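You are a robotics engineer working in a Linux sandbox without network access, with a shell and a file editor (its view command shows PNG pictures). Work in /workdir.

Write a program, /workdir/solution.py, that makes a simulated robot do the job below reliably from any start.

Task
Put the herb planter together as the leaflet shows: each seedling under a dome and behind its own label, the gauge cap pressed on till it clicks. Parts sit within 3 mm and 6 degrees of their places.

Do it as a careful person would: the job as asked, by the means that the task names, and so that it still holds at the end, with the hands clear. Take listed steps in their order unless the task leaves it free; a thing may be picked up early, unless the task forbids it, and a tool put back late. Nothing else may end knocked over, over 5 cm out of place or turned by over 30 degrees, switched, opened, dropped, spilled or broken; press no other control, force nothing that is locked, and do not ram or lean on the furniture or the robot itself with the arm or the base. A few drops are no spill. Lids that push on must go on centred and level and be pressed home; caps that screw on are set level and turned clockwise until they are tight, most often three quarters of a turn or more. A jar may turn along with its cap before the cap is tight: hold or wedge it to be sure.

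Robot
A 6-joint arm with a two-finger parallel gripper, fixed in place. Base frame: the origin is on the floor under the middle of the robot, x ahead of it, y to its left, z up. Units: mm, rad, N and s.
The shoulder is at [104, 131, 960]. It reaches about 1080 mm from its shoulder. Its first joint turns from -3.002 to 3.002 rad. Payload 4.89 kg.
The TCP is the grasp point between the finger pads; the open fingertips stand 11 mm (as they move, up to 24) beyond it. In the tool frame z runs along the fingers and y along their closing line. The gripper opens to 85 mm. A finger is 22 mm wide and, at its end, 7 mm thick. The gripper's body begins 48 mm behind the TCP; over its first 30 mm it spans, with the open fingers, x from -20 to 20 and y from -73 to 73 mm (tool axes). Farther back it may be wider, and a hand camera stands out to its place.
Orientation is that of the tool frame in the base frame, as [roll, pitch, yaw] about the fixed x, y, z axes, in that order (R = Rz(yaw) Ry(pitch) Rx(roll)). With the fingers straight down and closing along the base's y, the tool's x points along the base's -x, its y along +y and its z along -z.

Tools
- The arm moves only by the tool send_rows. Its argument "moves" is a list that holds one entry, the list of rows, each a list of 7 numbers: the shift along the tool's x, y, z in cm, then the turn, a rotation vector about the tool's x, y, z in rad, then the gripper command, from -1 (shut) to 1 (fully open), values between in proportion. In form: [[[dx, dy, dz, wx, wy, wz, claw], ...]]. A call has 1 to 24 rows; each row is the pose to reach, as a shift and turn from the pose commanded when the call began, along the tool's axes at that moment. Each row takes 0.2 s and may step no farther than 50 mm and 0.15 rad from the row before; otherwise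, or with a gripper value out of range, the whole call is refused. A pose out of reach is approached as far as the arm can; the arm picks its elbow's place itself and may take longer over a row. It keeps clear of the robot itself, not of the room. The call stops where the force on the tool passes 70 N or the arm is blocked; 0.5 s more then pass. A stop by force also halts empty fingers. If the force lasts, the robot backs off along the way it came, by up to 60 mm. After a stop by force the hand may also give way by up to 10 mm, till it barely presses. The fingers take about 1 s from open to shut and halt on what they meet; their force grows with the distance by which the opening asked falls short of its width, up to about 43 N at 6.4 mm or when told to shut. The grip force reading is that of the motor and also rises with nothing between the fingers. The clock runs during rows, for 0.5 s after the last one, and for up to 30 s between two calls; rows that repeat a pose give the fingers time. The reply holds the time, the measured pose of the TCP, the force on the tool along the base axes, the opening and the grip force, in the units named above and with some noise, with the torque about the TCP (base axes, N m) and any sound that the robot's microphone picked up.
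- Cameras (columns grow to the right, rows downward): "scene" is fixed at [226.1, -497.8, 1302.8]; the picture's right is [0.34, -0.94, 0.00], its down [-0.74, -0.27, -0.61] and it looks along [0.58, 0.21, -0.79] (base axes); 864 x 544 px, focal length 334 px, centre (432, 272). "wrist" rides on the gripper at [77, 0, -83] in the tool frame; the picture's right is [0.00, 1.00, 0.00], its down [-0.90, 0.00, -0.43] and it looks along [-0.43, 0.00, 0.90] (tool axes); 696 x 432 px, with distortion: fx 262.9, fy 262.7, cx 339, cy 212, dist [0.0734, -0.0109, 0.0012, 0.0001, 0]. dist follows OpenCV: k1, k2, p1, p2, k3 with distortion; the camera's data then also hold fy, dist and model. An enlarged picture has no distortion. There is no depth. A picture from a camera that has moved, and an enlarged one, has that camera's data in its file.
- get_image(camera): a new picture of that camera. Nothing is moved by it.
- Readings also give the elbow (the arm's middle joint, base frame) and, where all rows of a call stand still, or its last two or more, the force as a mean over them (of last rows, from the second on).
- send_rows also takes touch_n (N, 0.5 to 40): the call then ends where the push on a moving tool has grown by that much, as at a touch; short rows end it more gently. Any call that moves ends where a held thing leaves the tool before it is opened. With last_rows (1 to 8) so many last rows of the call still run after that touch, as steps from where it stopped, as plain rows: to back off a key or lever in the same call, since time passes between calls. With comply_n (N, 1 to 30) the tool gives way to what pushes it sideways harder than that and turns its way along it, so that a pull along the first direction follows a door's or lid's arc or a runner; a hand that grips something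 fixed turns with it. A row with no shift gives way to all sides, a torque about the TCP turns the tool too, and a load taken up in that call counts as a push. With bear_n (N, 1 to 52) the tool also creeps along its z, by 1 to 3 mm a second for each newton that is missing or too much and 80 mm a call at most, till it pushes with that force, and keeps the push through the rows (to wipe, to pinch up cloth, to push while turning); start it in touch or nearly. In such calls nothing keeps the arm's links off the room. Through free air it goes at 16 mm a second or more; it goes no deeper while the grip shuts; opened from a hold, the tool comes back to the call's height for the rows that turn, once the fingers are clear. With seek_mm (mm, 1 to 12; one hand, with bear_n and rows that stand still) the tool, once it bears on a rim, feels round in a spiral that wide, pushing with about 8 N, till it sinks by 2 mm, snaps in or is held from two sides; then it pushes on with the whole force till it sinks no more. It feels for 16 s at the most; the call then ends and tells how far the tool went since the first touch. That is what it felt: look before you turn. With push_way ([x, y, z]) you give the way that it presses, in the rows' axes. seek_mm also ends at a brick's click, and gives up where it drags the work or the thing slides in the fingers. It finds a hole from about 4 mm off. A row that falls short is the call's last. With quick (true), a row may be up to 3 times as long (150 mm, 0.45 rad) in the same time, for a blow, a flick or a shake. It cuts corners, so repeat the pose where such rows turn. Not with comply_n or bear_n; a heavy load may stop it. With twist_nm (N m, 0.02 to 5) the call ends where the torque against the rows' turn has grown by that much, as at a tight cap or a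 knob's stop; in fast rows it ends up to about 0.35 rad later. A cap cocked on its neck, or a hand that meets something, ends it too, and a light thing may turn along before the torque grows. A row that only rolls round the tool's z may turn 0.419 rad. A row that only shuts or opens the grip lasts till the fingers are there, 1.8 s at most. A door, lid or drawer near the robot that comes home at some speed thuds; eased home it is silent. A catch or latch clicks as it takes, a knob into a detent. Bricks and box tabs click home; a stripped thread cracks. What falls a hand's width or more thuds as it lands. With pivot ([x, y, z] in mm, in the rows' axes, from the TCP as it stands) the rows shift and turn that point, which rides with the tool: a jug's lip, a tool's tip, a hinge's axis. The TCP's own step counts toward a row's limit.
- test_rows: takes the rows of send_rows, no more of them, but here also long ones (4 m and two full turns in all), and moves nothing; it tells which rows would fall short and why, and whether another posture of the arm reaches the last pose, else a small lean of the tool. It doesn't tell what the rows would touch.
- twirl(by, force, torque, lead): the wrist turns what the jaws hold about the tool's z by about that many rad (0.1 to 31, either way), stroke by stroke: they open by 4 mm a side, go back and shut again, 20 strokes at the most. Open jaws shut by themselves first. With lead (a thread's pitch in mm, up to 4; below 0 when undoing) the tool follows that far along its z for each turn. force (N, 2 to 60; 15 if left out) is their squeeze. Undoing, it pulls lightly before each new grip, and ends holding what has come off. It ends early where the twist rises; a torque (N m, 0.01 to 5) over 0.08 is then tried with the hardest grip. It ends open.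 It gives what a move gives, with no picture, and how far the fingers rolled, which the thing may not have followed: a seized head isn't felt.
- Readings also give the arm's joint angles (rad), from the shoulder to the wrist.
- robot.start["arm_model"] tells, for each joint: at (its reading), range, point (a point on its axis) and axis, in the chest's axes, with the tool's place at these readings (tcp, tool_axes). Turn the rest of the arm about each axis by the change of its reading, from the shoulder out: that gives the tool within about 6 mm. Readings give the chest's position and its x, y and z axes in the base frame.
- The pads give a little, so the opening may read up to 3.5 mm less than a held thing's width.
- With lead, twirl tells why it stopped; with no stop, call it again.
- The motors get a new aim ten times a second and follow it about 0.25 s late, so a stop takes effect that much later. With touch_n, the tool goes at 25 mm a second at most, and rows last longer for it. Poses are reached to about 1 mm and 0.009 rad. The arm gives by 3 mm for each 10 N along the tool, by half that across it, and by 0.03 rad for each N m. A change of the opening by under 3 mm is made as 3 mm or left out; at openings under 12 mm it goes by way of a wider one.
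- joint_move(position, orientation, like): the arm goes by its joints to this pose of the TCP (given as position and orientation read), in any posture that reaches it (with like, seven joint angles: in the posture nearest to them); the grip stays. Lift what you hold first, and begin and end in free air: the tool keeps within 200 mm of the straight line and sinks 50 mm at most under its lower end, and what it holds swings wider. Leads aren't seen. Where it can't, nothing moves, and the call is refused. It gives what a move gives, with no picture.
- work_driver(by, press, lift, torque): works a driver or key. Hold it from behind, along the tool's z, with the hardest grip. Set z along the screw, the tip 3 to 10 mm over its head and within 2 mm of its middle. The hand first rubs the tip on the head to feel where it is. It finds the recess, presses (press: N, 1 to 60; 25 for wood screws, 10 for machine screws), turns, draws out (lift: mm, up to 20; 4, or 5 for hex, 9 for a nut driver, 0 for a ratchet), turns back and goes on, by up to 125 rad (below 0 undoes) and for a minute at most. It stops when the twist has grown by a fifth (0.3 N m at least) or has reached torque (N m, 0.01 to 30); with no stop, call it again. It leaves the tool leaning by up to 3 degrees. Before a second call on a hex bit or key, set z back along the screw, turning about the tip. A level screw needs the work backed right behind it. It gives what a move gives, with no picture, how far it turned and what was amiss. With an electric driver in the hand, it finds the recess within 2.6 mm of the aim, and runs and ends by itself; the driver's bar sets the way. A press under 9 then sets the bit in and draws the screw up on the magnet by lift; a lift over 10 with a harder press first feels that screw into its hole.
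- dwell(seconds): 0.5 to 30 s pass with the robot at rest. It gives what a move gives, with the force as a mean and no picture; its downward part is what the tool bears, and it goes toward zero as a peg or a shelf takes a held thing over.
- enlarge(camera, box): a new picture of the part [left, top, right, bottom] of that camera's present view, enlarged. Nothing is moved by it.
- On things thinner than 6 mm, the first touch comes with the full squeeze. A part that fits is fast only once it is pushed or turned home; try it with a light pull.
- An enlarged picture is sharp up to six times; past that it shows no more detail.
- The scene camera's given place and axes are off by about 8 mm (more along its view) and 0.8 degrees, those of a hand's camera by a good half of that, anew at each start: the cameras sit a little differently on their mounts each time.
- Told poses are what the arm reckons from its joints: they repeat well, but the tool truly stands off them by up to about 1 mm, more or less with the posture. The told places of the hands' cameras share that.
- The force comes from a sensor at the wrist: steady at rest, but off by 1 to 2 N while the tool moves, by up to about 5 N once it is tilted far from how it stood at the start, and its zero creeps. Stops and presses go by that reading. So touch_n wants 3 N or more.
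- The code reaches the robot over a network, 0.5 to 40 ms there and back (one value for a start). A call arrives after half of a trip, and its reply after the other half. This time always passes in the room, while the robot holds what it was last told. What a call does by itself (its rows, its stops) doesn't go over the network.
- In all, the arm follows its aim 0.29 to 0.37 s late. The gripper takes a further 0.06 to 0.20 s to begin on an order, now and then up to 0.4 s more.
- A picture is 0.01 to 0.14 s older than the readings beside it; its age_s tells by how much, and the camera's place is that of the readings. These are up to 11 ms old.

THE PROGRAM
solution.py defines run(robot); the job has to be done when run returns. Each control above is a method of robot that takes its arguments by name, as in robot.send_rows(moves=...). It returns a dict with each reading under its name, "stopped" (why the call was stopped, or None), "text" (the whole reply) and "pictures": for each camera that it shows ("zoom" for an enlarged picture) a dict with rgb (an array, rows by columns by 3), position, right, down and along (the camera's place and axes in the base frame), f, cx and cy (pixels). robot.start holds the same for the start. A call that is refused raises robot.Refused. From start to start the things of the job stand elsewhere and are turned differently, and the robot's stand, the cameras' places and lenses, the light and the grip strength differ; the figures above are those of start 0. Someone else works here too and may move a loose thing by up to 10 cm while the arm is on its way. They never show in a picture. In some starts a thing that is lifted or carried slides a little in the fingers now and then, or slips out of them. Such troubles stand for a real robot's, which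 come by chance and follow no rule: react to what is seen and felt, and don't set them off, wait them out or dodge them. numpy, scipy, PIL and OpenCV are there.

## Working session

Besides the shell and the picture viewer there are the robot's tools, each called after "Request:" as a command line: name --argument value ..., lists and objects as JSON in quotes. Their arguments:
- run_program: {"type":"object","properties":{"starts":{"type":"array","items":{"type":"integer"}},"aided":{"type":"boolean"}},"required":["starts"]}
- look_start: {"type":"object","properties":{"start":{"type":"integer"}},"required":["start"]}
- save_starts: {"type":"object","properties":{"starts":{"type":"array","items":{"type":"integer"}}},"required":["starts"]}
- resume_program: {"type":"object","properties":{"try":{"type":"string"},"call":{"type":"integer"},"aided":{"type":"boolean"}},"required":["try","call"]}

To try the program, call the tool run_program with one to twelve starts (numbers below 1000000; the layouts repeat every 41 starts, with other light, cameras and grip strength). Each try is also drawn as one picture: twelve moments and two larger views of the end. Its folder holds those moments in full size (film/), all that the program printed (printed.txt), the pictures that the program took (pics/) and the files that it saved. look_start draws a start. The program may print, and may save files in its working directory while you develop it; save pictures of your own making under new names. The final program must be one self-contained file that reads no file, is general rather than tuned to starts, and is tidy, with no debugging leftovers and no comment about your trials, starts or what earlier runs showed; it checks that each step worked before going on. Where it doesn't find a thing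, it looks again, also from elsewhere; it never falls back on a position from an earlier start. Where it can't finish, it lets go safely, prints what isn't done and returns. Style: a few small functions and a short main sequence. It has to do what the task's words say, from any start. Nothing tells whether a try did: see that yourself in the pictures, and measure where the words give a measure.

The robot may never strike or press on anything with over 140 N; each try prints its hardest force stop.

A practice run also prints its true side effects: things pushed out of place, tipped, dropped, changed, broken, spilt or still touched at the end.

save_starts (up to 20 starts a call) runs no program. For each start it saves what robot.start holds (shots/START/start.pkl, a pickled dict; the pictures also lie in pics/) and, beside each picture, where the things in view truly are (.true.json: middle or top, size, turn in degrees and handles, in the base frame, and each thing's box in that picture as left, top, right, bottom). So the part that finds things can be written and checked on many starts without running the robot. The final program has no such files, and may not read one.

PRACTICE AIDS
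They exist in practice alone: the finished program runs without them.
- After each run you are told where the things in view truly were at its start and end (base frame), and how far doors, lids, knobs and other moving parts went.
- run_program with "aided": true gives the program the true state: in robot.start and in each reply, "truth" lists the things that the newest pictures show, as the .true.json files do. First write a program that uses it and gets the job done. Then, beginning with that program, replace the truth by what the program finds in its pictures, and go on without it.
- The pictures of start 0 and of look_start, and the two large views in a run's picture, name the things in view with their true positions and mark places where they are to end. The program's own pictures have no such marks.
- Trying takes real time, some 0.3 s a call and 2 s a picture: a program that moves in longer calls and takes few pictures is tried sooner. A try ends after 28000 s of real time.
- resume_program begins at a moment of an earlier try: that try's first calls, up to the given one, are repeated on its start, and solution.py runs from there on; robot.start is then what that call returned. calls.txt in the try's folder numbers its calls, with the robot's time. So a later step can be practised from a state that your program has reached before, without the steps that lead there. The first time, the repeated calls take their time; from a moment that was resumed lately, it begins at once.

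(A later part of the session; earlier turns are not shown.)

Request:
run_program --starts '[18,19,21,23,24,25,26,29]' --aided true

```text
start 18: the program ran to its end; ended at 2492 s after 1263 calls; force stops 0; side effects: none; picture: runs/055_start18/film.png
truly, at the start (base frame, mm): planter deck middle [673.0, -156.0, 750.0], turned -137.0 degrees; planter pot middle [951.0, 65.0, 769.0], turned -19.0 degrees; basil seedling middle [1020.0, -144.0, 791.0], turned -142.0 degrees; basil label middle [488.0, -550.0, 774.0], turned -136.0 degrees; seedling dome middle [552.0, -397.0, 777.0], turned -121.0 degrees; planter pot middle [869.0, -326.0, 769.0], turned -13.0 degrees; purple basil seedling middle [964.0, -188.0, 791.0], turned -142.0 degrees; purple basil label middle [596.0, -446.0, 774.0], turned -136.0 degrees; seedling dome middle [421.0, -413.0, 777.0], turned -133.0 degrees; planter pot middle [853.0, -23.0, 769.0], turned -33.0 degrees; chive seedling middle [1077.0, -99.0, 794.0], turned -142.0 degrees; chive label middle [542.0, -498.0, 774.0], turned -136.0 degrees; seedling dome middle [358.0, -455.0, 777.0], turned -137.0 degrees; gauge tube middle [610.0, -511.0, 794.0], turned -136.0 degrees; gauge float middle [552.0, -566.0, 803.0], turned -136.0 degrees; gauge cap middle [462.0, -319.0, 752.0], turned 7.0 degrees
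truly, at the end (base frame, mm): planter deck middle [691.0, -332.0, 817.0], turned -135.0 degrees; planter pot middle [905.0, -11.0, 762.0], turned -21.0 degrees; basil seedling middle [822.0, -221.0, 796.0], turned -169.0 degrees; basil label middle [490.0, -552.0, 774.0], turned -134.0 degrees; seedling dome middle [549.0, -399.0, 777.0], turned -121.0 degrees; planter pot middle [822.0, -222.0, 775.0], turned 22.0 degrees; purple basil seedling middle [777.0, -269.0, 809.0], turned -157.0 degrees; purple basil label middle [597.0, -447.0, 774.0], turned -136.0 degrees; seedling dome middle [821.0, -222.0, 833.0], turned 51.0 degrees; planter pot middle [775.0, -270.0, 788.0], turned -33.0 degrees; chive seedling middle [1077.0, -99.0, 794.0], turned -142.0 degrees; chive label middle [543.0, -500.0, 774.0], turned -133.0 degrees; seedling dome middle [778.0, -266.0, 847.0], turned -104.0 degrees; gauge tube middle [674.0, -373.0, 790.0], turned -121.0 degrees; gauge cap middle [674.0, -373.0, 853.0], turned 170.0 degrees; seedling holder middle [1020.0, -144.0, 754.0], turned -142.0 degrees
[48] Stopped short, as the deck slipped out of the fingers.
[158] Stopped short, as the pot slipped out of the fingers.
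[241] Stopped short, as the pot slipped out of the fingers.
[313] Stopped short, as the deck is not where it was.
[323] Stopped: SKIP right pot
[323] Stopped: SKIP chive seedling
[323] Stopped: SKIP right dome
[526] Stopped short, as the fingers were blocked on their way to the dome.
[577] Stopped short, as the dome slipped out of the fingers.
[640] Stopped short, as the fingers were blocked on their way to the dome.
[716] Stopped short, as the dome is not where it was.
[717] Stopped: SKIP left dome
[794] Stopped short, as the deck is not where it was.
[864] Stopped short, as the deck is not where it was.
[873] Stopped: SKIP basil label
[924] Stopped short, as the arm did not get through (None).
[976] Stopped short, as the arm did not get through (None).
[977] Stopped: SKIP purple basil label
[1095] Stopped short, as the chive label does not go in.
[1230] Stopped short, as the chive label does not go in.
[1239] Stopped: SKIP chive label
[1263] The planter is put together.

start 19: the program ran to its end; ended at 1521 s after 761 calls; force stops 0; side effects: none; picture: runs/055_start19/film.png
truly, at the start (base frame, mm): planter deck middle [500.0, -234.0, 750.0], turned -137.0 degrees; planter pot middle [1049.0, -131.0, 769.0], turned 155.0 degrees; basil seedling middle [902.0, -156.0, 791.0], turned -134.0 degrees; basil label middle [387.0, -580.0, 774.0], turned -142.0 degrees; seedling dome middle [410.0, -420.0, 777.0], turned -137.0 degrees; planter pot middle [808.0, -69.0, 769.0], turned -18.0 degrees; purple basil seedling middle [852.0, -208.0, 791.0], turned -134.0 degrees; purple basil label middle [505.0, -488.0, 774.0], turned -142.0 degrees; seedling dome middle [357.0, -473.0, 777.0], turned -114.0 degrees; planter pot middle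 [669.0, -78.0, 769.0], turned 171.0 degrees; chive seedling middle [952.0, -104.0, 794.0], turned -134.0 degrees; chive label middle [446.0, -534.0, 774.0], turned -142.0 degrees; seedling dome middle [290.0, -526.0, 777.0], turned -116.0 degrees; gauge tube middle [512.0, -554.0, 794.0], turned -142.0 degrees; gauge float middle [449.0, -603.0, 803.0], turned -142.0 degrees; gauge cap middle [330.0, -361.0, 767.0], turned -129.0 degrees
truly, at the end (base frame, mm): planter deck middle [632.0, -321.0, 808.0], turned -135.0 degrees; planter pot middle [1068.0, -175.0, 762.0], turned -115.0 degrees; planter pot middle [664.0, -309.0, 786.0], turned -77.0 degrees; purple basil seedling middle [664.0, -310.0, 807.0], turned 52.0 degrees; purple basil label middle [629.0, -272.0, 828.0], turned -135.0 degrees; seedling dome middle [664.0, -309.0, 844.0], turned -74.0 degrees; planter pot middle [715.0, -257.0, 786.0], turned -174.0 degrees; chive seedling middle [952.0, -104.0, 794.0], turned -134.0 degrees; chive label middle [577.0, -323.0, 828.0], turned -135.0 degrees; seedling dome middle [290.0, -526.0, 777.0], turned -116.0 degrees; gauge tube middle [566.0, -409.0, 790.0], turned -129.0 degrees; gauge float middle [566.0, -407.0, 804.0], turned -171.0 degrees; gauge cap middle [566.0, -406.0, 853.0], turned -151.0 degrees; planter trough middle [632.0, -321.0, 775.0], turned -135.0 degrees; label holder middle [465.0, -558.0, 758.0], turned -142.0 degrees; leaflet middle [922.0, -441.0, 873.0], turned -137.0 degrees
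[79] Stopped short, as the pot is not where it was.
[157] Stopped short, as the pot slipped out of the fingers.
[207] Stopped short, as no grasp reaches the pot.
[258] Stopped short, as no grasp reaches the pot.
[259] Stopped: SKIP right pot
[259] Stopped: SKIP chive seedling
[259] Stopped: SKIP right dome
[348] Stopped short, as the purple basil seedling is not seen in the fingers.
[473] Stopped short, as the gauge float slipped out of the fingers.
[650] Stopped short, as the basil label slipped out of the fingers.
[761] The planter is put together.

start 21: the program ran to its end; ended at 1635 s after 806 calls; force stops 0; side effects: none; picture: runs/055_start21/film.png
truly, at the start (base frame, mm): planter deck middle [631.0, -261.0, 750.0], turned -129.0 degrees; planter pot middle [1062.0, -340.0, 769.0], turned -132.0 degrees; basil seedling middle [1000.0, -123.0, 791.0], turned -130.0 degrees; basil label middle [466.0, -639.0, 774.0], turned -139.0 degrees; seedling dome middle [517.0, -462.0, 777.0], turned -130.0 degrees; planter pot middle [876.0, -30.0, 769.0], turned -178.0 degrees; purple basil seedling middle [954.0, -178.0, 791.0], turned -130.0 degrees; purple basil label middle [578.0, -540.0, 774.0], turned -139.0 degrees; seedling dome middle [439.0, -495.0, 777.0], turned -114.0 degrees; planter pot middle [763.0, -97.0, 769.0], turned -123.0 degrees; chive seedling middle [1046.0, -67.0, 794.0], turned -130.0 degrees; chive label middle [522.0, -590.0, 774.0], turned -139.0 degrees; seedling dome middle [360.0, -559.0, 777.0], turned -115.0 degrees; gauge tube middle [589.0, -605.0, 794.0], turned -139.0 degrees; gauge float middle [529.0, -658.0, 803.0], turned -139.0 degrees; gauge cap middle [417.0, -402.0, 752.0], turned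 147.0 degrees
truly, at the end (base frame, mm): planter deck middle [739.0, -356.0, 808.0], turned -135.0 degrees; planter pot middle [771.0, -344.0, 786.0], turned -93.0 degrees; basil seedling middle [824.0, -293.0, 807.0], turned -169.0 degrees; basil label middle [786.0, -257.0, 828.0], turned -136.0 degrees; seedling dome middle [823.0, -292.0, 844.0], turned -113.0 degrees; planter pot middle [720.0, -393.0, 786.0], turned 112.0 degrees; purple basil seedling middle [772.0, -344.0, 807.0], turned -138.0 degrees; purple basil label middle [736.0, -307.0, 828.0], turned -136.0 degrees; seedling dome middle [444.0, -504.0, 763.0], turned -51.0 degrees; planter pot middle [823.0, -293.0, 786.0], turned 124.0 degrees; chive seedling middle [720.0, -393.0, 810.0], turned -162.0 degrees; chive label middle [551.0, -616.0, 751.0], turned 162.0 degrees; seedling dome middle [719.0, -392.0, 844.0], turned -85.0 degrees; gauge tube middle [672.0, -443.0, 790.0], turned -136.0 degrees; gauge float middle [672.0, -442.0, 804.0], turned -129.0 degrees; gauge cap middle [672.0, -443.0, 853.0], turned 117.0 degrees
[66] Stopped short, as the pot slipped out of the fingers.
[414] Stopped short, as the dome slipped out of the fingers.
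[468] Stopped short, as the pot is not where it was.
[525] Stopped short, as no grasp reaches the dome.
[526] Stopped: SKIP middle dome
[595] Stopped short, as the basil label slipped out of the fingers.
[699] Stopped short, as the chive label slipped out of the fingers.
[740] Stopped short, as no grasp reaches the chive label.
[781] Stopped short, as no grasp reaches the chive label.
[782] Stopped: SKIP chive label
[806] The planter is put together.

start 23: the program ran to its end; ended at 1549 s after 810 calls; force stops 0; side effects: none; picture: runs/055_start23/film.png
truly, at the start (base frame, mm): planter deck middle [600.0, -209.0, 750.0], turned -130.0 degrees; planter pot middle [866.0, -67.0, 769.0], turned 103.0 degrees; basil seedling middle [966.0, -154.0, 791.0], turned -120.0 degrees; basil label middle [471.0, -647.0, 774.0], turned -124.0 degrees; seedling dome middle [527.0, -443.0, 777.0], turned -145.0 degrees; planter pot middle [832.0, 45.0, 769.0], turned -20.0 degrees; purple basil seedling middle [930.0, -216.0, 791.0], turned -120.0 degrees; purple basil label middle [556.0, -524.0, 774.0], turned -124.0 degrees; seedling dome middle [437.0, -476.0, 777.0], turned -145.0 degrees; planter pot middle [872.0, -314.0, 769.0], turned 68.0 degrees; chive seedling middle [1001.0, -91.0, 794.0], turned -120.0 degrees; chive label middle [514.0, -585.0, 774.0], turned -124.0 degrees; seedling dome middle [362.0, -439.0, 777.0], turned -141.0 degrees; gauge tube middle [583.0, -584.0, 794.0], turned -124.0 degrees; gauge float middle [537.0, -650.0, 803.0], turned -124.0 degrees; gauge cap middle [442.0, -341.0, 767.0], turned -142.0 degrees
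truly, at the end (base frame, mm): planter deck middle [703.0, -321.0, 808.0], turned -135.0 degrees; planter pot middle [735.0, -309.0, 786.0], turned 116.0 degrees; basil seedling middle [787.0, -258.0, 807.0], turned -148.0 degrees; basil label middle [751.0, -221.0, 828.0], turned -135.0 degrees; seedling dome middle [788.0, -258.0, 844.0], turned -111.0 degrees; planter pot middle [685.0, -359.0, 786.0], turned -13.0 degrees; purple basil seedling middle [735.0, -309.0, 807.0], turned -133.0 degrees; purple basil label middle [700.0, -272.0, 828.0], turned -135.0 degrees; seedling dome middle [736.0, -309.0, 844.0], turned -120.0 degrees; planter pot middle [787.0, -258.0, 786.0], turned 99.0 degrees; chive seedling middle [685.0, -359.0, 810.0], turned -155.0 degrees; chive label middle [649.0, -323.0, 828.0], turned -135.0 degrees; seedling dome middle [685.0, -359.0, 844.0], turned -149.0 degrees; gauge tube middle [638.0, -407.0, 790.0], turned -124.0 degrees; gauge float middle [637.0, -408.0, 804.0], turned -111.0 degrees; gauge cap middle [638.0, -407.0, 853.0], turned -79.0 degrees
[109] Stopped short, as the pot is not where it was.
[248] Stopped short, as the basil seedling is not seen in the fingers.
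[546] Stopped short, as the dome slipped out of the fingers.
[641] Stopped short, as the basil label slipped out of the fingers.
[691] Stopped short, as the basil label slipped out of the fingers.
[810] The planter is put together.

start 24: the program ran to its end; ended at 1512 s after 824 calls; force stops 0; side effects: none; picture: runs/055_start24/film.png
truly, at the start (base frame, mm): planter deck middle [596.0, -286.0, 750.0], turned -128.0 degrees; planter pot middle [858.0, -197.0, 769.0], turned -85.0 degrees; basil seedling middle [892.0, -376.0, 791.0], turned -144.0 degrees; basil label middle [385.0, -794.0, 774.0], turned -146.0 degrees; seedling dome middle [403.0, -467.0, 777.0], turned -147.0 degrees; planter pot middle [763.0, -100.0, 769.0], turned 27.0 degrees; purple basil seedling middle [834.0, -418.0, 791.0], turned -144.0 degrees; purple basil label middle [510.0, -711.0, 774.0], turned -146.0 degrees; seedling dome middle [436.0, -634.0, 777.0], turned -134.0 degrees; planter pot middle [1052.0, -179.0, 769.0], turned 76.0 degrees; chive seedling middle [951.0, -334.0, 794.0], turned -144.0 degrees; chive label middle [448.0, -752.0, 774.0], turned -146.0 degrees; seedling dome middle [309.0, -681.0, 777.0], turned -148.0 degrees; gauge tube middle [512.0, -777.0, 794.0], turned -146.0 degrees; gauge float middle [445.0, -821.0, 803.0], turned -146.0 degrees; gauge cap middle [439.0, -530.0, 767.0], turned -139.0 degrees
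truly, at the end (base frame, mm): planter deck middle [632.0, -463.0, 808.0], turned -135.0 degrees; planter pot middle [715.0, -400.0, 786.0], turned 39.0 degrees; basil seedling middle [715.0, -400.0, 807.0], turned 169.0 degrees; basil label middle [680.0, -363.0, 828.0], turned -135.0 degrees; seedling dome middle [715.0, -399.0, 844.0], turned -128.0 degrees; planter pot middle [665.0, -451.0, 786.0], turned -70.0 degrees; purple basil seedling middle [665.0, -450.0, 807.0], turned -155.0 degrees; purple basil label middle [628.0, -414.0, 828.0], turned -135.0 degrees; seedling dome middle [664.0, -451.0, 844.0], turned -39.0 degrees; planter pot middle [614.0, -501.0, 786.0], turned 12.0 degrees; chive seedling middle [615.0, -501.0, 810.0], turned -173.0 degrees; chive label middle [577.0, -466.0, 828.0], turned -135.0 degrees; seedling dome middle [614.0, -502.0, 844.0], turned -127.0 degrees; gauge tube middle [565.0, -549.0, 790.0], turned -117.0 degrees; gauge float middle [564.0, -550.0, 804.0], turned -131.0 degrees; gauge cap middle [565.0, -549.0, 853.0], turned -99.0 degrees
[66] Stopped short, as the pot slipped out of the fingers.
[145] Stopped short, as the pot slipped out of the fingers.
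[217] Stopped short, as the pot is not where it was.
[303] Stopped short, as the basil seedling is not seen in the fingers.
[574] Stopped short, as the dome slipped out of the fingers.
[824] The planter is put together.

start 25: the program ran to its end; ended at 1943 s after 1009 calls; force stops 0; side effects: none; picture: runs/055_start25/film.png
truly, at the start (base frame, mm): planter deck middle [483.0, -256.0, 750.0], turned -139.0 degrees; planter pot middle [837.0, -19.0, 769.0], turned -77.0 degrees; basil seedling middle [882.0, -151.0, 791.0], turned -131.0 degrees; basil label middle [366.0, -632.0, 774.0], turned -149.0 degrees; seedling dome middle [411.0, -487.0, 777.0], turned -140.0 degrees; planter pot middle [794.0, -100.0, 769.0], turned 30.0 degrees; purple basil seedling middle [835.0, -205.0, 791.0], turned -131.0 degrees; purple basil label middle [495.0, -555.0, 774.0], turned -149.0 degrees; seedling dome middle [273.0, -467.0, 777.0], turned -113.0 degrees; planter pot middle [654.0, -134.0, 769.0], turned 20.0 degrees; chive seedling middle [930.0, -97.0, 794.0], turned -131.0 degrees; chive label middle [430.0, -594.0, 774.0], turned -149.0 degrees; seedling dome middle [329.0, -552.0, 777.0], turned -99.0 degrees; gauge tube middle [493.0, -621.0, 794.0], turned -149.0 degrees; gauge float middle [425.0, -662.0, 803.0], turned -149.0 degrees; gauge cap middle [375.0, -435.0, 752.0], turned 151.0 degrees
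truly, at the end (base frame, mm): planter deck middle [597.0, -357.0, 808.0], turned -135.0 degrees; planter pot middle [578.0, -394.0, 786.0], turned -152.0 degrees; basil seedling middle [679.0, -294.0, 807.0], turned -156.0 degrees; basil label middle [645.0, -257.0, 828.0], turned -135.0 degrees; seedling dome middle [680.0, -293.0, 844.0], turned -105.0 degrees; planter pot middle [631.0, -344.0, 786.0], turned -31.0 degrees; purple basil seedling middle [631.0, -345.0, 807.0], turned -143.0 degrees; purple basil label middle [594.0, -308.0, 828.0], turned -135.0 degrees; seedling dome middle [578.0, -394.0, 844.0], turned -81.0 degrees; planter pot middle [680.0, -293.0, 786.0], turned -46.0 degrees; chive seedling middle [579.0, -393.0, 810.0], turned -158.0 degrees; chive label middle [543.0, -359.0, 828.0], turned -135.0 degrees; seedling dome middle [632.0, -344.0, 844.0], turned -72.0 degrees; gauge tube middle [530.0, -443.0, 790.0], turned -129.0 degrees; gauge float middle [531.0, -443.0, 804.0], turned -136.0 degrees; gauge cap middle [530.0, -443.0, 853.0], turned 123.0 degrees
[100] Stopped short, as the trough is not where it was.
[302] Stopped short, as the pot slipped out of the fingers.
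[483] Stopped short, as the purple basil seedling is not seen in the fingers.
[790] Stopped short, as the dome is not where it was.
[1009] The planter is put together.

start 26: the program ran to its end; ended at 1874 s after 978 calls; force stops 0; side effects: none; picture: runs/055_start26/film.png
truly, at the start (base frame, mm): planter deck middle [594.0, -280.0, 750.0], turned -141.0 degrees; planter pot middle [942.0, -54.0, 769.0], turned 142.0 degrees; basil seedling middle [957.0, -237.0, 791.0], turned -136.0 degrees; basil label middle [458.0, -692.0, 774.0], turned -156.0 degrees; seedling dome middle [508.0, -514.0, 777.0], turned -117.0 degrees; planter pot middle [831.0, -71.0, 769.0], turned 23.0 degrees; purple basil seedling middle [906.0, -287.0, 791.0], turned -136.0 degrees; purple basil label middle [595.0, -631.0, 774.0], turned -156.0 degrees; seedling dome middle [460.0, -580.0, 777.0], turned -133.0 degrees; planter pot middle [882.0, -172.0, 769.0], turned -42.0 degrees; chive seedling middle [1009.0, -186.0, 794.0], turned -136.0 degrees; chive label middle [527.0, -662.0, 774.0], turned -156.0 degrees; seedling dome middle [343.0, -555.0, 777.0], turned 127.0 degrees; gauge tube middle [586.0, -697.0, 794.0], turned -156.0 degrees; gauge float middle [513.0, -729.0, 803.0], turned -156.0 degrees; gauge cap middle [414.0, -452.0, 767.0], turned -141.0 degrees
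truly, at the end (base frame, mm): planter deck middle [703.0, -392.0, 808.0], turned -135.0 degrees; planter pot middle [684.0, -429.0, 786.0], turned 149.0 degrees; basil seedling middle [788.0, -328.0, 807.0], turned -175.0 degrees; basil label middle [751.0, -293.0, 828.0], turned -135.0 degrees; seedling dome middle [787.0, -328.0, 844.0], turned -93.0 degrees; planter pot middle [736.0, -380.0, 786.0], turned 33.0 degrees; purple basil seedling middle [737.0, -380.0, 807.0], turned -142.0 degrees; purple basil label middle [701.0, -343.0, 828.0], turned -135.0 degrees; seedling dome middle [737.0, -380.0, 844.0], turned -98.0 degrees; planter pot middle [787.0, -328.0, 786.0], turned -23.0 degrees; chive seedling middle [1163.0, -240.0, 756.0], turned -154.0 degrees; chive label middle [577.0, -508.0, 748.0], turned 16.0 degrees; seedling dome middle [570.0, -609.0, 770.0], turned -177.0 degrees; gauge tube middle [638.0, -478.0, 790.0], turned -135.0 degrees; gauge float middle [528.0, -489.0, 746.0], turned -90.0 degrees; gauge cap middle [637.0, -478.0, 853.0], turned -122.0 degrees
[60] Stopped short, as the pot is not where it was.
[261] Stopped short, as the chive seedling is not seen in the fingers.
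[311] Stopped short, as no grasp reaches the chive seedling.
[353] Stopped short, as no grasp reaches the chive seedling.
[354] Stopped: SKIP chive seedling
[424] Stopped short, as the gauge float slipped out of the fingers.
[481] Stopped short, as no grasp reaches the gauge float.
[538] Stopped short, as no grasp reaches the gauge float.
[539] Stopped: SKIP gauge float
[672] Stopped short, as the dome slipped out of the fingers.
[719] Stopped short, as the fingers were blocked on their way to the dome.
[776] Stopped short, as no grasp reaches the dome.
[777] Stopped: SKIP right dome
[871] Stopped short, as the chive label slipped out of the fingers.
[912] Stopped short, as no grasp reaches the chive label.
[953] Stopped short, as no grasp reaches the chive label.
[954] Stopped: SKIP chive label
[978] The planter is put together.

start 29: the program ran to its end; ended at 857 s after 290 calls; force stops 0; side effects: none; picture: runs/055_start29/film.png
truly, at the start (base frame, mm): planter deck middle [554.0, -235.0, 750.0], turned -130.0 degrees; planter pot middle [908.0, 104.0, 769.0], turned -80.0 degrees; basil seedling middle [941.0, -269.0, 791.0], turned -135.0 degrees; basil label middle [450.0, -693.0, 774.0], turned -128.0 degrees; seedling dome middle [504.0, -520.0, 777.0], turned -124.0 degrees; planter pot middle [775.0, -158.0, 769.0], turned -104.0 degrees; purple basil seedling middle [890.0, -319.0, 791.0], turned -135.0 degrees; purple basil label middle [542.0, -575.0, 774.0], turned -128.0 degrees; seedling dome middle [464.0, -458.0, 777.0], turned -122.0 degrees; planter pot middle [808.0, -401.0, 769.0], turned 86.0 degrees; chive seedling middle [992.0, -218.0, 794.0], turned -135.0 degrees; chive label middle [496.0, -634.0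, 774.0], turned -128.0 degrees; seedling dome middle [413.0, -600.0, 777.0], turned -168.0 degrees; gauge tube middle [565.0, -637.0, 794.0], turned -128.0 degrees; gauge float middle [516.0, -700.0, 803.0], turned -128.0 degrees; gauge cap middle [368.0, -399.0, 767.0], turned -170.0 degrees
truly, at the end (base frame, mm): planter deck middle [656.0, -345.0, 788.0], turned -135.0 degrees; planter pot middle [908.0, 104.0, 769.0], turned -80.0 degrees; basil label middle [450.0, -693.0, 774.0], turned -128.0 degrees; seedling dome middle [504.0, -520.0, 777.0], turned -124.0 degrees; planter pot middle [775.0, -158.0, 769.0], turned -104.0 degrees; purple basil seedling middle [890.0, -319.0, 791.0], turned -135.0 degrees; purple basil label middle [542.0, -575.0, 774.0], turned -128.0 degrees; seedling dome middle [464.0, -458.0, 777.0], turned -122.0 degrees; planter pot middle [808.0, -401.0, 769.0], turned 86.0 degrees; chive label middle [496.0, -634.0, 774.0], turned -128.0 degrees; seedling dome middle [413.0, -600.0, 777.0], turned -168.0 degrees; gauge tube middle [565.0, -637.0, 794.0], turned -128.0 degrees; gauge float middle [516.0, -700.0, 803.0], turned -128.0 degrees; gauge cap middle [368.0, -399.0, 767.0], turned -170.0 degrees; planter trough middle [668.0, -356.0, 775.0], turned -135.0 degrees; leaflet middle [928.0, -522.0, 873.0], turned -136.0 degrees
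[48] Stopped short, as the deck slipped out of the fingers.
[96] Stopped short, as the fingers were blocked on their way to the deck.
[144] Stopped short, as the fingers were blocked on their way to the deck.
[192] Stopped short, as the fingers were blocked on their way to the deck.
[240] Stopped short, as the fingers were blocked on their way to the deck.
[289] Stopped short, as the fingers were blocked on their way to the deck.
[290] Not done: deck, left pot, middle pot, right pot, basil seedling, purple basil seedling, chive seedling, gauge tube, gauge float, gauge cap, left dome, middle dome, right dome, basil label, purple basil label, chive label, the cap's click.
```

```bash
cd /workdir && cat rec.sh && cat drops.py && cat src/z_debug.py
```

```text
grep -E "DROP|Stopped|examine|strays|TURN|TILTED|OUT|FAIL|TROUBLE|Traceback|Error|heard: thud" runs/$1/log.txt | grep -vE "TILTED planter deck .* 30 |TILTED gauge cap .*752.0. 94" | sed 's/  */ /g' | cut -c1-${3:-190} | head -${2:-14}
# usage: python drops.py "{start: {step: [distances]}}"  -> practice build with injected drops
import pickle,sys,os
os.system('sh build.sh')
plan=eval(sys.argv[1]); out={}
for s,d in plan.items():
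    p=pickle.load(open(f'shots/{s}/start.pkl','rb'))['pictures']['scene']['position']
    out[tuple(round(float(x)) for x in p)]=d
open('solution.py','a').write(f'''
_run2 = run
def run(robot):
    _DROPS.update({out!r}.get(tuple(round(float(x)) for x in robot.start['pictures']['scene']['position']), {{}}))
    _SKIP['on'] = True; _run2(robot)
''')


# ---- practice only
import time, pickle, traceback
np.set_printoptions(precision=1, suppress=True, linewidth=200)
_print = print
def print(*a):
    with open('log.txt', 'a') as _f: _print(*a, file=_f)
    if str(a[0]).startswith(('Stopped', 'Traceback', 'Not done', 'The ')): _print('[%d]' % _C[0], *a)
_N = [0]; _T = []
def _true(t):
    c = [o for o in _T if 'centre' in o and t.shape.name.split()[-1] == o['name'].split()[-1]]
    if not c: return ''
    o = min(c, key=lambda o: norm(np.array(o['centre']) - t.middle))
    return 'ERR %s %.1f tilt %s' % ((t.middle - o['centre'])[:2], t.pose[2, 3] - o['foot_top_z'][0], o['tilt'])
def _draw(view, things, others, name):
    im = np.clip(view.image, 0, 255).astype(np.uint8).copy()
    for t in things:
        for u, v in view.pixels(apply(t.pose, Sight(t, view, others).edges[:, 0])):
            if abs(u) < 5000 and abs(v) < 5000: cv2.circle(im, (int(round(u)), int(round(v))), 1, (255, 0, 255), -1)
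    _N[0] += 1; cv2.imwrite('d%03d_%s.jpg' % (_N[0], name.replace(' ', '_')), im[..., ::-1])
def _wrap(owner, name, after):
    old = getattr(owner, name) if not isinstance(owner, dict) else owner[name]
    def new(*a, **k):
        pre = after(None, None, *a, **k); t0 = time.time()
        try: r = old(*a, **k)
        except Trouble as e:
            after('err', (pre, e, time.time() - t0), *a, **k); raise
        after('ok', (pre, r, time.time() - t0), *a, **k); return r
    if isinstance(owner, dict): owner[name] = new
    else: setattr(owner, name, new)
def _track(st, x, bench, thing, view, *a, **k):
    if st is None: return thing.pose
    print('   track', thing.shape.name, thing.pose[:3, 3], '%.2f' % (heading(thing.pose[:3, 0]) / DEG) * (not thing.shape.round), 'moved', (thing.pose - x[0])[:3, 3], 'm%.2f' % thing.match, '#%d' % (_N[0] + 1), '' if st == 'ok' else 'FAIL', _true(thing))
    _draw(view, [thing], bench.things, thing.shape.name)
_wrap(Bench, 'track', _track)
def _hold(st, x, bench, view, doubt):
    if st is None: return bench.held.pose
    d = bench.held.pose @ inv(x[0]); R = bench.arm.pose[:3, :3]
    print('   hold foot(tool)', np.round(np.ravel(Sight(bench.held, view, []).rate(bench.held.pose[None])) * 100) if bench.grip.soft else '', (bench.held.pose - x[0])[:3, 3] @ R, 'turn', turn_of(d) @ R / DEG, 'm%.2f' % bench.held.match, 'w', bench.arm.width, '#%d' % (_N[0] + 1), '' if st == 'ok' else 'FAIL', _true(bench.held))
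    _draw(view, [bench.held], [], 'held')
_wrap(globals(), 'measure_hold', _hold)
def _survey(st, x, bench, *a):
    if st is None: return
    print('survey %.0fs' % x[2], 'mount', bench.mount[:3, 3], turn_of(bench.mount) * 1000)
    for t in bench.loose + [bench.planter['trough']]: print('  >', t.shape.name, t.middle, round(heading(t.pose[:3, 0]) / DEG, 1), 'lying' * bool(t.pose[2, 2] < .8), '%.2f' % t.match)
_wrap(globals(), 'survey', _survey)
def _place(st, x, bench, step):
    if st is None:
        print('PLACE', step.name, 'call', _C[0], 't', bench.arm.reading['time_s']); _save(bench); _H[0] = step.name; _B[0] = bench
_wrap(globals(), 'place', _place)
def _pick(st, x, bench, part, choice):
    if st == 'ok': print('   tilt %.0f roll %.2f w %.1f f %.1f' % (np.arctan2(bench.grasp[2, 0], -bench.grasp[2, 2]) / DEG, posture(bench.arm.pose).roll, bench.arm.width, bench.arm.reading['finger_force']))
_wrap(globals(), 'pick', _pick)
def _press(st, x, bench):
    if st: print('PRESS', st, bench.arm.clicked, 'call', _C[0])
_wrap(globals(), 'press_cap', _press)
def _inspect(st, x, bench):
    if st is None: _save(bench); print('INSPECT call', _C[0]); return
    for s in STEPS[10:]:
        p = bench.planter.get(s.name)
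        if p is not None:
            off = inv(seat_of(bench, s)) @ p.pose; print('   ', s.name, apply(off, p.shape.middle) - p.shape.middle, turn_of(off) / DEG, '%.2f' % p.match)
    for p in bench.loose: print('    OUT', p.shape.name, p.pose[:3, 3], turn_of(p.pose) / DEG, '%.2f' % p.match)
_wrap(globals(), 'inspect', _inspect)
def _insert(st, x, bench, step):
    if st is None: print('  INSERT call', _C[0]); return
    if st == 'ok': print('   in at', (bench.arm.pose @ inv(bench.grasp) - x[1])[:3, 3], 'seat', x[1][:3, 3], bench.arm.reading['ft_force'])
    else: print('   TROUBLE', x[1])
_wrap(globals(), 'insert', _insert)
_V = []
def _around(st, x, bench, *a):
    if st == 'ok': _V[:] = x[1]
_wrap(Bench, 'look_around', _around)
def _examine(st, x, bench, part, seat=None):
    if st is None: return part.middle, part.match
    print('   examine', part.shape.name, x[0][0], 'm%.2f ->' % x[0][1], part.middle, 'tilt %.0f' % (np.arccos(np.clip(part.pose[2, 2], -1, 1)) / DEG), 'm%.2f' % part.match, '#%d' % (_N[0] + 1), '%.0fs' % x[2], _true(part))
    if st != 'ok': return
    ims = []
    for v in _V:
        im = np.clip(v.image, 0, 255).astype(np.uint8).copy()
        for u, w in v.pixels(apply(part.pose, Sight(part, v, bench.things).edges[:, 0])):
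            if abs(u) < 5000 and abs(w) < 5000: cv2.circle(im, (int(round(u)), int(round(w))), 1, (255, 0, 255), -1)
        ims.append(cv2.resize(im, (696, 432)))
    _N[0] += 1; cv2.imwrite('d%03d_exam_%s.jpg' % (_N[0], part.shape.name.replace(' ', '_')), np.vstack([np.hstack(ims[:2]), np.hstack(ims[2:])])[..., ::-1])
_wrap(globals(), 'examine', _examine)
def _strays(st, x, bench, shape, views):
    if st is None: _save(bench)
    if st == 'ok': print('   strays', shape.name, 'call', _C[0], '%.0fs' % x[2], ' '.join('%s/%.2f' % (t.middle.round(), t.match) for t in x[1]))
_wrap(globals(), 'find_strays', _strays)
def _about(st, x, bench, part, step):
    if st is None: print('  TURN ABOUT', part.shape.name)
_wrap(globals(), 'turn_about', _about)
_DROPS = {}; _D = dict(way=0, on=None); _B = [None]
def _inject(k):
    """Opens the hand in mid-carry, as a slip would."""
    b = _B[0]
    if b is None or not b.held: _D['way'] = 0; return False
    if not _DROPS.get(_H[0]): return False
    rows = k['moves'][0]; last = np.zeros(3)
    for i, row in enumerate(rows):
        _D['way'] += 10 * norm(np.array(row[:3]) - last); last = np.array(row[:3])
        if _D['way'] > _DROPS[_H[0]][0]:
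            for r in rows[i:]: r[6] = min(1, r[6] + 0.35)
            print('      DROP injected', _H[0], _DROPS[_H[0]].pop(0), 'call', _C[0]); _DROPS['_fresh'] = True
            if len(rows) < 24: rows += [list(rows[-1])] * min(3, 24 - len(rows))
            return True
_C = [0]; _H = ['']; _SEEN = set()
class _Robot:
    def __init__(s, r): s.r = r; s.start = r.start; s.Refused = r.Refused
    def __getattr__(s, n):
        def f(**k):
            if n == 'send_rows': _inject(k)
            _C[0] += 1; r = getattr(s.r, n)(**k)
            if r['stopped']: print('      [%d] stop:' % _C[0], str(r['stopped']).replace('the force on the tool changed by as much', 'touch').replace('stopped in ', '')[:40], np.array(r['position']), r['ft_force'], r['gripper_width'])
            if r.get('truth'):
                _T[:] = r['truth']
                for o in _T:
                    if o.get('tilt', 0) > 8 and n == 'enlarge' and o['name'] != _H[0] and 'leaflet' not in o['name']:
                        key = (o['name'], tuple(np.round(np.array(o['centre']) / 8)))
                        if key not in _SEEN: _SEEN.add(key); print('      TILTED', o['name'], o['centre'], o['tilt'], o['yaw'], o['foot_top_z'])
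            for l in r['text'].split('\n'):
                if 'sound' in l or 'heard' in l: print('      [%d]' % _C[0], l)
            return r
        return f
_SKIP = dict(on=False, fails=Counter(), gone=set())
def _withdraw(st, x, bench):
    if st is None or not _SKIP['on']: return
    if _DROPS.get('_fresh'): _DROPS['_fresh'] = False; _SKIP['fails'][_H[0]] = 0; return
    _SKIP['fails'][_H[0]] += 1
    if _SKIP['fails'][_H[0]] >= 2 and _H[0] != 'deck' and steps_left(bench):
        for s in steps_left(bench):
            if s.name == _H[0] or s.host in _SKIP['gone']:
                print('Stopped: SKIP', s.name); _SKIP['gone'].add(s.name); bench.planter[s.name] = Thing(s.shape, shifted(seat_of(bench, s), -300 * Z))
                if s.shape is CAP: bench.arm.clicked = True
        globals()['inspect'] = lambda b: None
_wrap(globals(), 'withdraw', _withdraw)
_SH = {v.name: v for v in [TROUGH, DECK, LEAFLET, TRAY, BOARD, POT, TUBE, FLOAT, CAP, DOME] + SEEDLINGS + LABELS}
def _save(bench):
    L = lambda ts: [(t.shape.name, t.pose.tolist(), float(t.match)) for t in ts]
    open('state_%d.txt' % _C[0], 'w').write(repr(dict(call=_C[0], mount=bench.mount.tolist(), lens=bench.lens.tolist(), clicked=bench.arm.clicked, planter=dict(zip(bench.planter, L(bench.planter.values()))), fixtures=L(bench.fixtures.values()), upset=bench.upset, loose=L(bench.loose), aim=bench.arm.aim.tolist(), opening=float(bench.arm.opening),
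        camera={k: np.array(bench.camera[k]).tolist() for k in ('dist', 'f', 'cx', 'cy')})))
def _load(robot, S):
    b = Bench.__new__(Bench); b.robot, b.arm = robot, Arm(robot); b.camera = dict(S['camera'], rgb=np.zeros((432, 696, 3))); b.lens, b.mount = np.array(S['lens']), np.array(S['mount'])
    L = lambda ts: [Thing(_SH[n], np.array(p), m) for n, p, m in ts]
    P = S['planter'] if isinstance(S['planter'], dict) else dict(zip(['trough'] + [s.name for s in STEPS], S['planter'])); b.calibrated = True; b.arm.clicked = S.get('clicked', False); b.angles = cycle(np.array([(25, 10), (-25, 28), (0, 20)]) * DEG)
    b.planter, b.fixtures, b.loose = dict(zip(P, L(P.values()))), {t.shape: t for t in L(S['fixtures'])}, L(S['loose']); b.fixtures.update((t.shape, t) for t in find_stands(b)); b.upset = S.get('upset', False); b.held = b.grasp = None; b.tried = []; b.arm.aim, b.arm.opening = np.array(S['aim']), S['opening']; _C[0] = S['call']
    return b
_STATE = None
_run = run
def run(robot):
    global Bench, survey
    try:
        if _STATE is not None:
            b = _load(_Robot(robot), _STATE); Bench = lambda r: b; real = survey
            def survey(*a): globals()['survey'] = real
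        _run(_Robot(robot))
    except Exception: print(traceback.format_exc()[:10] + traceback.format_exc()[-500:])
```

View /workdir/runs/055_start29/film.png

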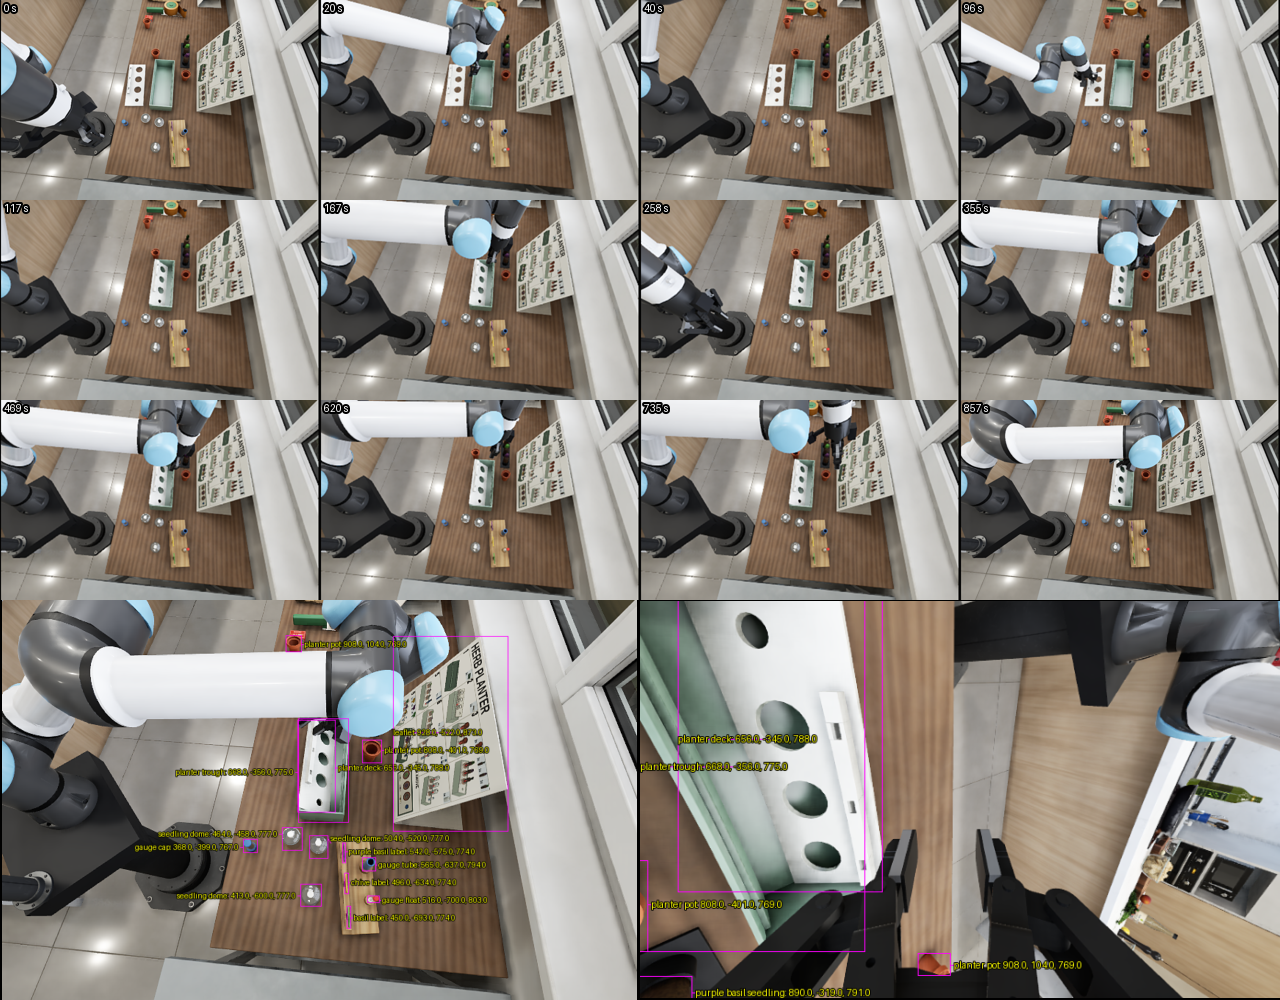

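```bash
cd /workdir && sed 's/  */ /g' runs/055_start29/log.txt | cut -c1-200 | sed -n 18,75p
```

```text
 > trough [ 667. -356.2 774.6] -134.6 0.85
PLACE deck call 38 t 56.7
 track deck [ 553. -233.8 740. ] -130.03 moved [0.3 0.5 0. ] m0.80 #1 ERR [-1. 1.2] 0.0 tilt 0
 track deck [ 552.6 -234. 740. ] -130.05 moved [-0.4 -0.2 0. ] m0.84 #2 ERR [-1.4 1. ] 0.0 tilt 0
 tilt 0 roll -1.56 w 13.9 f 26.9
 INSERT call 46
 DROP injected deck 250 call 47
 TROUBLE the deck slipped out of the fingers
Stopped short, as the deck slipped out of the fingers.
 TILTED planter deck [656.0, -345.0, 788.0] 41 -135.0 [746.0, 831.0]
 strays deck call 73 356s [ 640. -338. 822.]/0.34 [ 704. -293. 789.]/0.30 [661. 49. 791.]/0.10 [ 517. -104. 791.]/0.13 [ 273. -713. 814.]/0.13
 examine deck [ 640. -338.4 822.3] m0.34 -> [ 654.2 -343.8 789.3] tilt 40 m0.59 #3 157s ERR [-1.8 1.2] 35.7 tilt 41
survey 648s mount [ 3.4 -5.3 -12.6] [-12.5 2.3 -4.1]
 > pot [906.3 105. 769. ] 0.0 0.79
 > pot [ 773. -157.4 769. ] 0.0 0.74
 > gauge tube [ 564.7 -635.7 794. ] 0.0 0.77
 > pot [ 806.6 -399.6 769. ] 0.0 0.75
 > gauge cap [ 366.9 -399. 766.6] 0.0 0.70
 > gauge float [ 515.7 -699.4 802.6] 0.0 0.61
 > dome [ 413.2 -599.6 777. ] 0.0 0.53
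 > chive seedling [ 990.8 -217.1 792. ] 0.0 0.53
 > dome [ 463.4 -457. 777. ] 0.0 0.53
 > basil seedling [ 939.7 -267.5 789. ] 0.0 0.54
 > basil label [ 449.8 -693.1 774. ] -128.2 0.51
 > purple basil label [ 542. -573. 774.] -128.6 0.47
 > dome [ 503.9 -518.3 777. ] 0.0 0.53
 > purple basil seedling [ 888.5 -318.6 789. ] 0.0 0.52
 > chive label [ 494.6 -633.5 774. ] -128.3 0.49
 > deck [ 654.2 -343.8 789.3] -134.6 lying 0.59
 > trough [ 664.7 -354. 774.6] -135.2 0.85
PLACE deck call 81 t 173.3
 examine deck [ 654.2 -343.8 789.3] m0.59 -> [ 654.6 -344. 788.6] tilt 40 m0.64 #4 114s ERR [-1.4 1. ] 35.0 tilt 41
 track deck [ 650.4 -339.7 781. ] -134.66 moved [ 0.4 -0.3 0. ] m0.70 #5 ERR [-1. 0.7] 35.0 tilt 41
 track deck [ 650.1 -340. 781. ] -134.58 moved [-0.3 -0.2 0. ] m0.76 #6 ERR [-1.3 0.5] 35.0 tilt 41
 [96] stop: row 6: touch as was asked; the commanded [ 648.5 -332.1 843.6] [0.5, 1.9, 0.2] 34.0
Stopped short, as the fingers were blocked on their way to the deck.
 strays deck call 121 231s [ 655. -345. 789.]/0.56 [ 285. -701. 811.]/0.15 [677. 87. 805.]/0.14 [ 693. -270. 816.]/0.38 [495. -72. 841.]/0.03
 examine deck [ 654.5 -344.8 788.7] m0.56 -> [ 654.7 -343.8 788.7] tilt 40 m0.64 #7 105s ERR [-1.3 1.2] 35.1 tilt 41
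survey 458s mount [ 3.4 -5.3 -12.6] [-12.5 2.3 -4.1]
 > pot [904.4 105.7 769. ] 0.0 0.73
 > pot [ 773.4 -157.1 769. ] 0.0 0.73
 > gauge tube [ 564.6 -636.2 794. ] 0.0 0.70
 > pot [ 807.3 -399.4 769. ] 0.0 0.62
 > gauge cap [ 366.8 -398.3 766.6] 0.0 0.67
 > gauge float [ 516. -699.1 802.6] 0.0 0.51
 > dome [ 412.6 -598.7 777. ] 0.0 0.55
 > chive seedling [ 990.3 -216.4 792. ] 0.0 0.53
 > dome [ 463.5 -456.8 777. ] 0.0 0.50
 > basil seedling [ 939.3 -267.1 789. ] 0.0 0.53
 > basil label [ 449.9 -691.8 774. ] -126.6 0.42
 > purple basil label [ 541.8 -573.8 774. ] -127.6 0.47
 > dome [ 503.9 -518.1 777. ] 0.0 0.47
 > purple basil seedling [ 888.7 -318.2 789. ] 0.0 0.47
 > chive label [ 495.6 -634. 774. ] -126.9 0.47
 > deck [ 654.7 -343.8 788.7] -134.7 lying 0.64
 > trough [ 666.5 -355.5 774.6] -134.8 0.85
PLACE deck call 129 t 323.1
 examine deck [ 654.7 -343.8 788.7] m0.64 -> [ 654.6 -343.6 788.8] tilt 40 m0.64 #8 124s ERR [-1.4 1.4] 35.2 tilt 41
```

```bash
cd /workdir && sed 's/  */ /g' runs/055_start18/log.txt | grep -v '^ >' | cut -c1-200 | sed -n 1,60p
```

```text
 TILTED gauge cap [462.0, -319.0, 752.0] 94 7.0 [734.0, 770.0]
survey 442s mount [-1.6 1.4 8. ] [ -8.4 1.2 -10.3]
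PLACE deck call 38 t 55.2
 track deck [ 673.7 -154.6 740. ] -137.20 moved [-0.1 0.7 0. ] m0.81 #1 ERR [0.7 1.4] 0.0 tilt 0
 track deck [ 673.3 -154.4 740. ] -137.17 moved [-0.4 0.2 0. ] m0.83 #2 ERR [0.3 1.6] 0.0 tilt 0
 tilt 0 roll -1.18 w 13.9 f 31.8
 INSERT call 46
 DROP injected deck 170 call 47
 TROUBLE the deck slipped out of the fingers
Stopped short, as the deck slipped out of the fingers.
 TILTED planter deck [695.0, -200.0, 788.0] 52 -136.0 [740.0, 836.0]
 strays deck call 73 353s [ 696. -200. 789.]/0.24 [ 748. -149. 788.]/0.34 [ 342. -260. 785.]/0.05 [ 479. -107. 787.]/0.00 [725. 100. 811.]/0.08
 examine deck [ 748.1 -149.2 788.5] m0.34 -> [ 747.6 -149. 788.9] tilt 47 m0.36 #3 153s ERR [52.6 51. ] 42.0 tilt 52
survey 627s mount [-1.6 1.4 8. ] [ -8.4 1.2 -10.3]
PLACE deck call 81 t 169.7
 examine deck [ 747.6 -149. 788.9] m0.36 -> [ 748.3 -149.6 787.5] tilt 53 m0.38 #4 122s ERR [53.3 50.4] 41.5 tilt 52
 track deck [ 753.4 -154.5 781.5] -136.10 moved [-0.4 0.9 0. ] m0.45 #5 ERR [52.9 51.3] 41.5 tilt 52
 track deck [ 753.8 -154.9 781.5] -136.11 moved [ 0.4 -0.4 0. ] m0.47 #6 ERR [53.3 50.9] 41.5 tilt 52
 tilt 5 roll 0.37 w 29.3 f 31.8
 INSERT call 97
 hold foot(tool) [0. 0. 0.1] turn [-0.2 0.2 -0.4] m0.31 w 29.3 #7 ERR [50.9 51.5] 1.0 tilt 1
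 track trough [ 738.6 -285.2 740. ] -134.75 moved [ 0.4 -0.9 -0. ] m0.88 #8 
 [104] stop: row 11: touch as was asked; the commande [ 741.5 -293.7 829.7] [-0.2, -0.2, -1.0] 29.3
 [107] stop: row 6: touch as was asked; the commanded [ 740.9 -292.1 830.4] [0.8, -0.9, -1.1] 29.3
 [110] stop: row 4: touch as was asked; the commanded [ 741. -292.8 825.9] [0.7, 0.1, 1.2] 29.3
 in at [-0.5 0.8 3.2] seat [ 738.6 -285.2 798. ] [0.7, 0.1, 1.2]
 track deck [ 739.7 -283.8 798. ] -134.50 moved [1.1 1.3 0. ] m0.41 #9 ERR [51.7 52.2] -0.0 tilt 4
PLACE left pot call 113 t 273.0
 examine pot [ 870. -324.5 769. ] m0.73 -> [ 870.6 -324.7 768.1] tilt 0 m0.80 #10 30s ERR [1.6 1.3] -0.9 tilt 0
 track pot [ 870.6 -324.5 739.1] moved [0.1 0.2 0. ] m0.81 #11 ERR [1.7 1.5] -0.9 tilt 0
 track pot [ 870.3 -324.2 739.1] moved [-0.3 0.3 0. ] m0.74 #12 ERR [1.5 1.8] -0.9 tilt 0
 tilt 0 roll -0.04 w 52.8 f 14.5
 INSERT call 129
 hold foot(tool) [-0.6 1.9 1.3] turn [-0.3 -0.5 0.7] m0.66 w 52.8 #13 ERR [1.6 2.2] -1.5 tilt 0
 track deck [ 739.2 -284.1 798. ] -134.43 moved [-0.5 -0.3 0. ] m0.32 #14 ERR [51.2 51.9] -0.0 tilt 4
 in at [ 0.3 -0. 2.2] seat [ 822. -219.6 757. ] [-0.2, 0.3, 0.2]
 track pot [ 821.6 -219.9 757. ] moved [-0.4 -0.3 0. ] m0.32 #15 ERR [0.7 2.2] 11.0 tilt 0
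PLACE middle pot call 140 t 321.7
 examine pot [853.2 -21.9 769. ] m0.76 -> [854.3 -21.9 768.3] tilt 0 m0.80 #16 34s ERR [1.3 1.1] -0.6 tilt 0
 track pot [854.2 -21.5 739.4] moved [0.1 0.5 0. ] m0.80 #17 ERR [1.4 1.6] -0.6 tilt 0
 track pot [853.8 -21.3 739.4] moved [-0.5 0.1 0. ] m0.74 #18 ERR [0.9 1.7] -0.6 tilt 0
 tilt 0 roll -0.05 w 52.8 f 12.2
 INSERT call 156
 DROP injected middle pot 330 call 157
 TROUBLE the pot slipped out of the fingers
Stopped short, as the pot slipped out of the fingers.
 TILTED planter pot [781.0, -189.0, 820.0] 49 21.0 [773.0, 867.0]
 strays pot call 183 110s [ 781. -188. 818.]/0.76 [ 781. -189. 818.]/0.76 [ 757. -222. 792.]/0.25 [ 766. -243. 755.]/0.00 [ 781. -189. 809.]/0.27
 strays purple basil label call 183 117s [ 588. -456. 777.]/0.14 [ 533. -411. 848.]/0.00 [ 602. -453. 771.]/0.09 [ 558. -441. 825.]/0.03 [ 547. -450. 864.]/0.00
 examine pot [ 781.5 -188. 818.4] m0.76 -> [ 781.5 -188.2 819.8] tilt 49 m0.73 #19 35s ERR [0.5 0.8] 27.8 tilt 49
 examine purple basil label [ 588.5 -455.9 777.5] m0.14 -> [ 597. -445.7 772.5] tilt 1 m0.25 #20 43s ERR [1. 0.3] -1.5 tilt 0
survey 353s mount [-1.6 1.4 8. ] [ -8.4 1.2 -10.3]
PLACE middle pot call 199 t 443.4
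 examine pot [ 781.5 -188.2 819.8] m0.73 -> [ 781.6 -188.3 819.4] tilt 49 m0.74 #21 44s ERR [0.6 0.7] 27.3 tilt 49
 track pot [ 797. -203.7 800.3] moved [-0.2 -0.2 0. ] m0.79 #22 ERR [0.6 0.7] 27.3 tilt 49
 track pot [ 797. -203.8 800.3] moved [-0. -0. 0.] m0.78 #23 ERR [0.6 0.7] 27.3 tilt 49
 tilt 5 roll 0.30 w 52.3 f 12.4
 INSERT call 215
 hold foot(tool) [-1.4 2. 1.4] turn [-0.3 -0.9 0.1] m0.68 w 52.3 #24 ERR [2.2 0.4] -1.8 tilt 1
 track deck [ 739.5 -284.1 798. ] -134.93 moved [0.3 0. 0. ] m0.54 #25 ERR [51.5 51.9] -0.0 tilt 4
```

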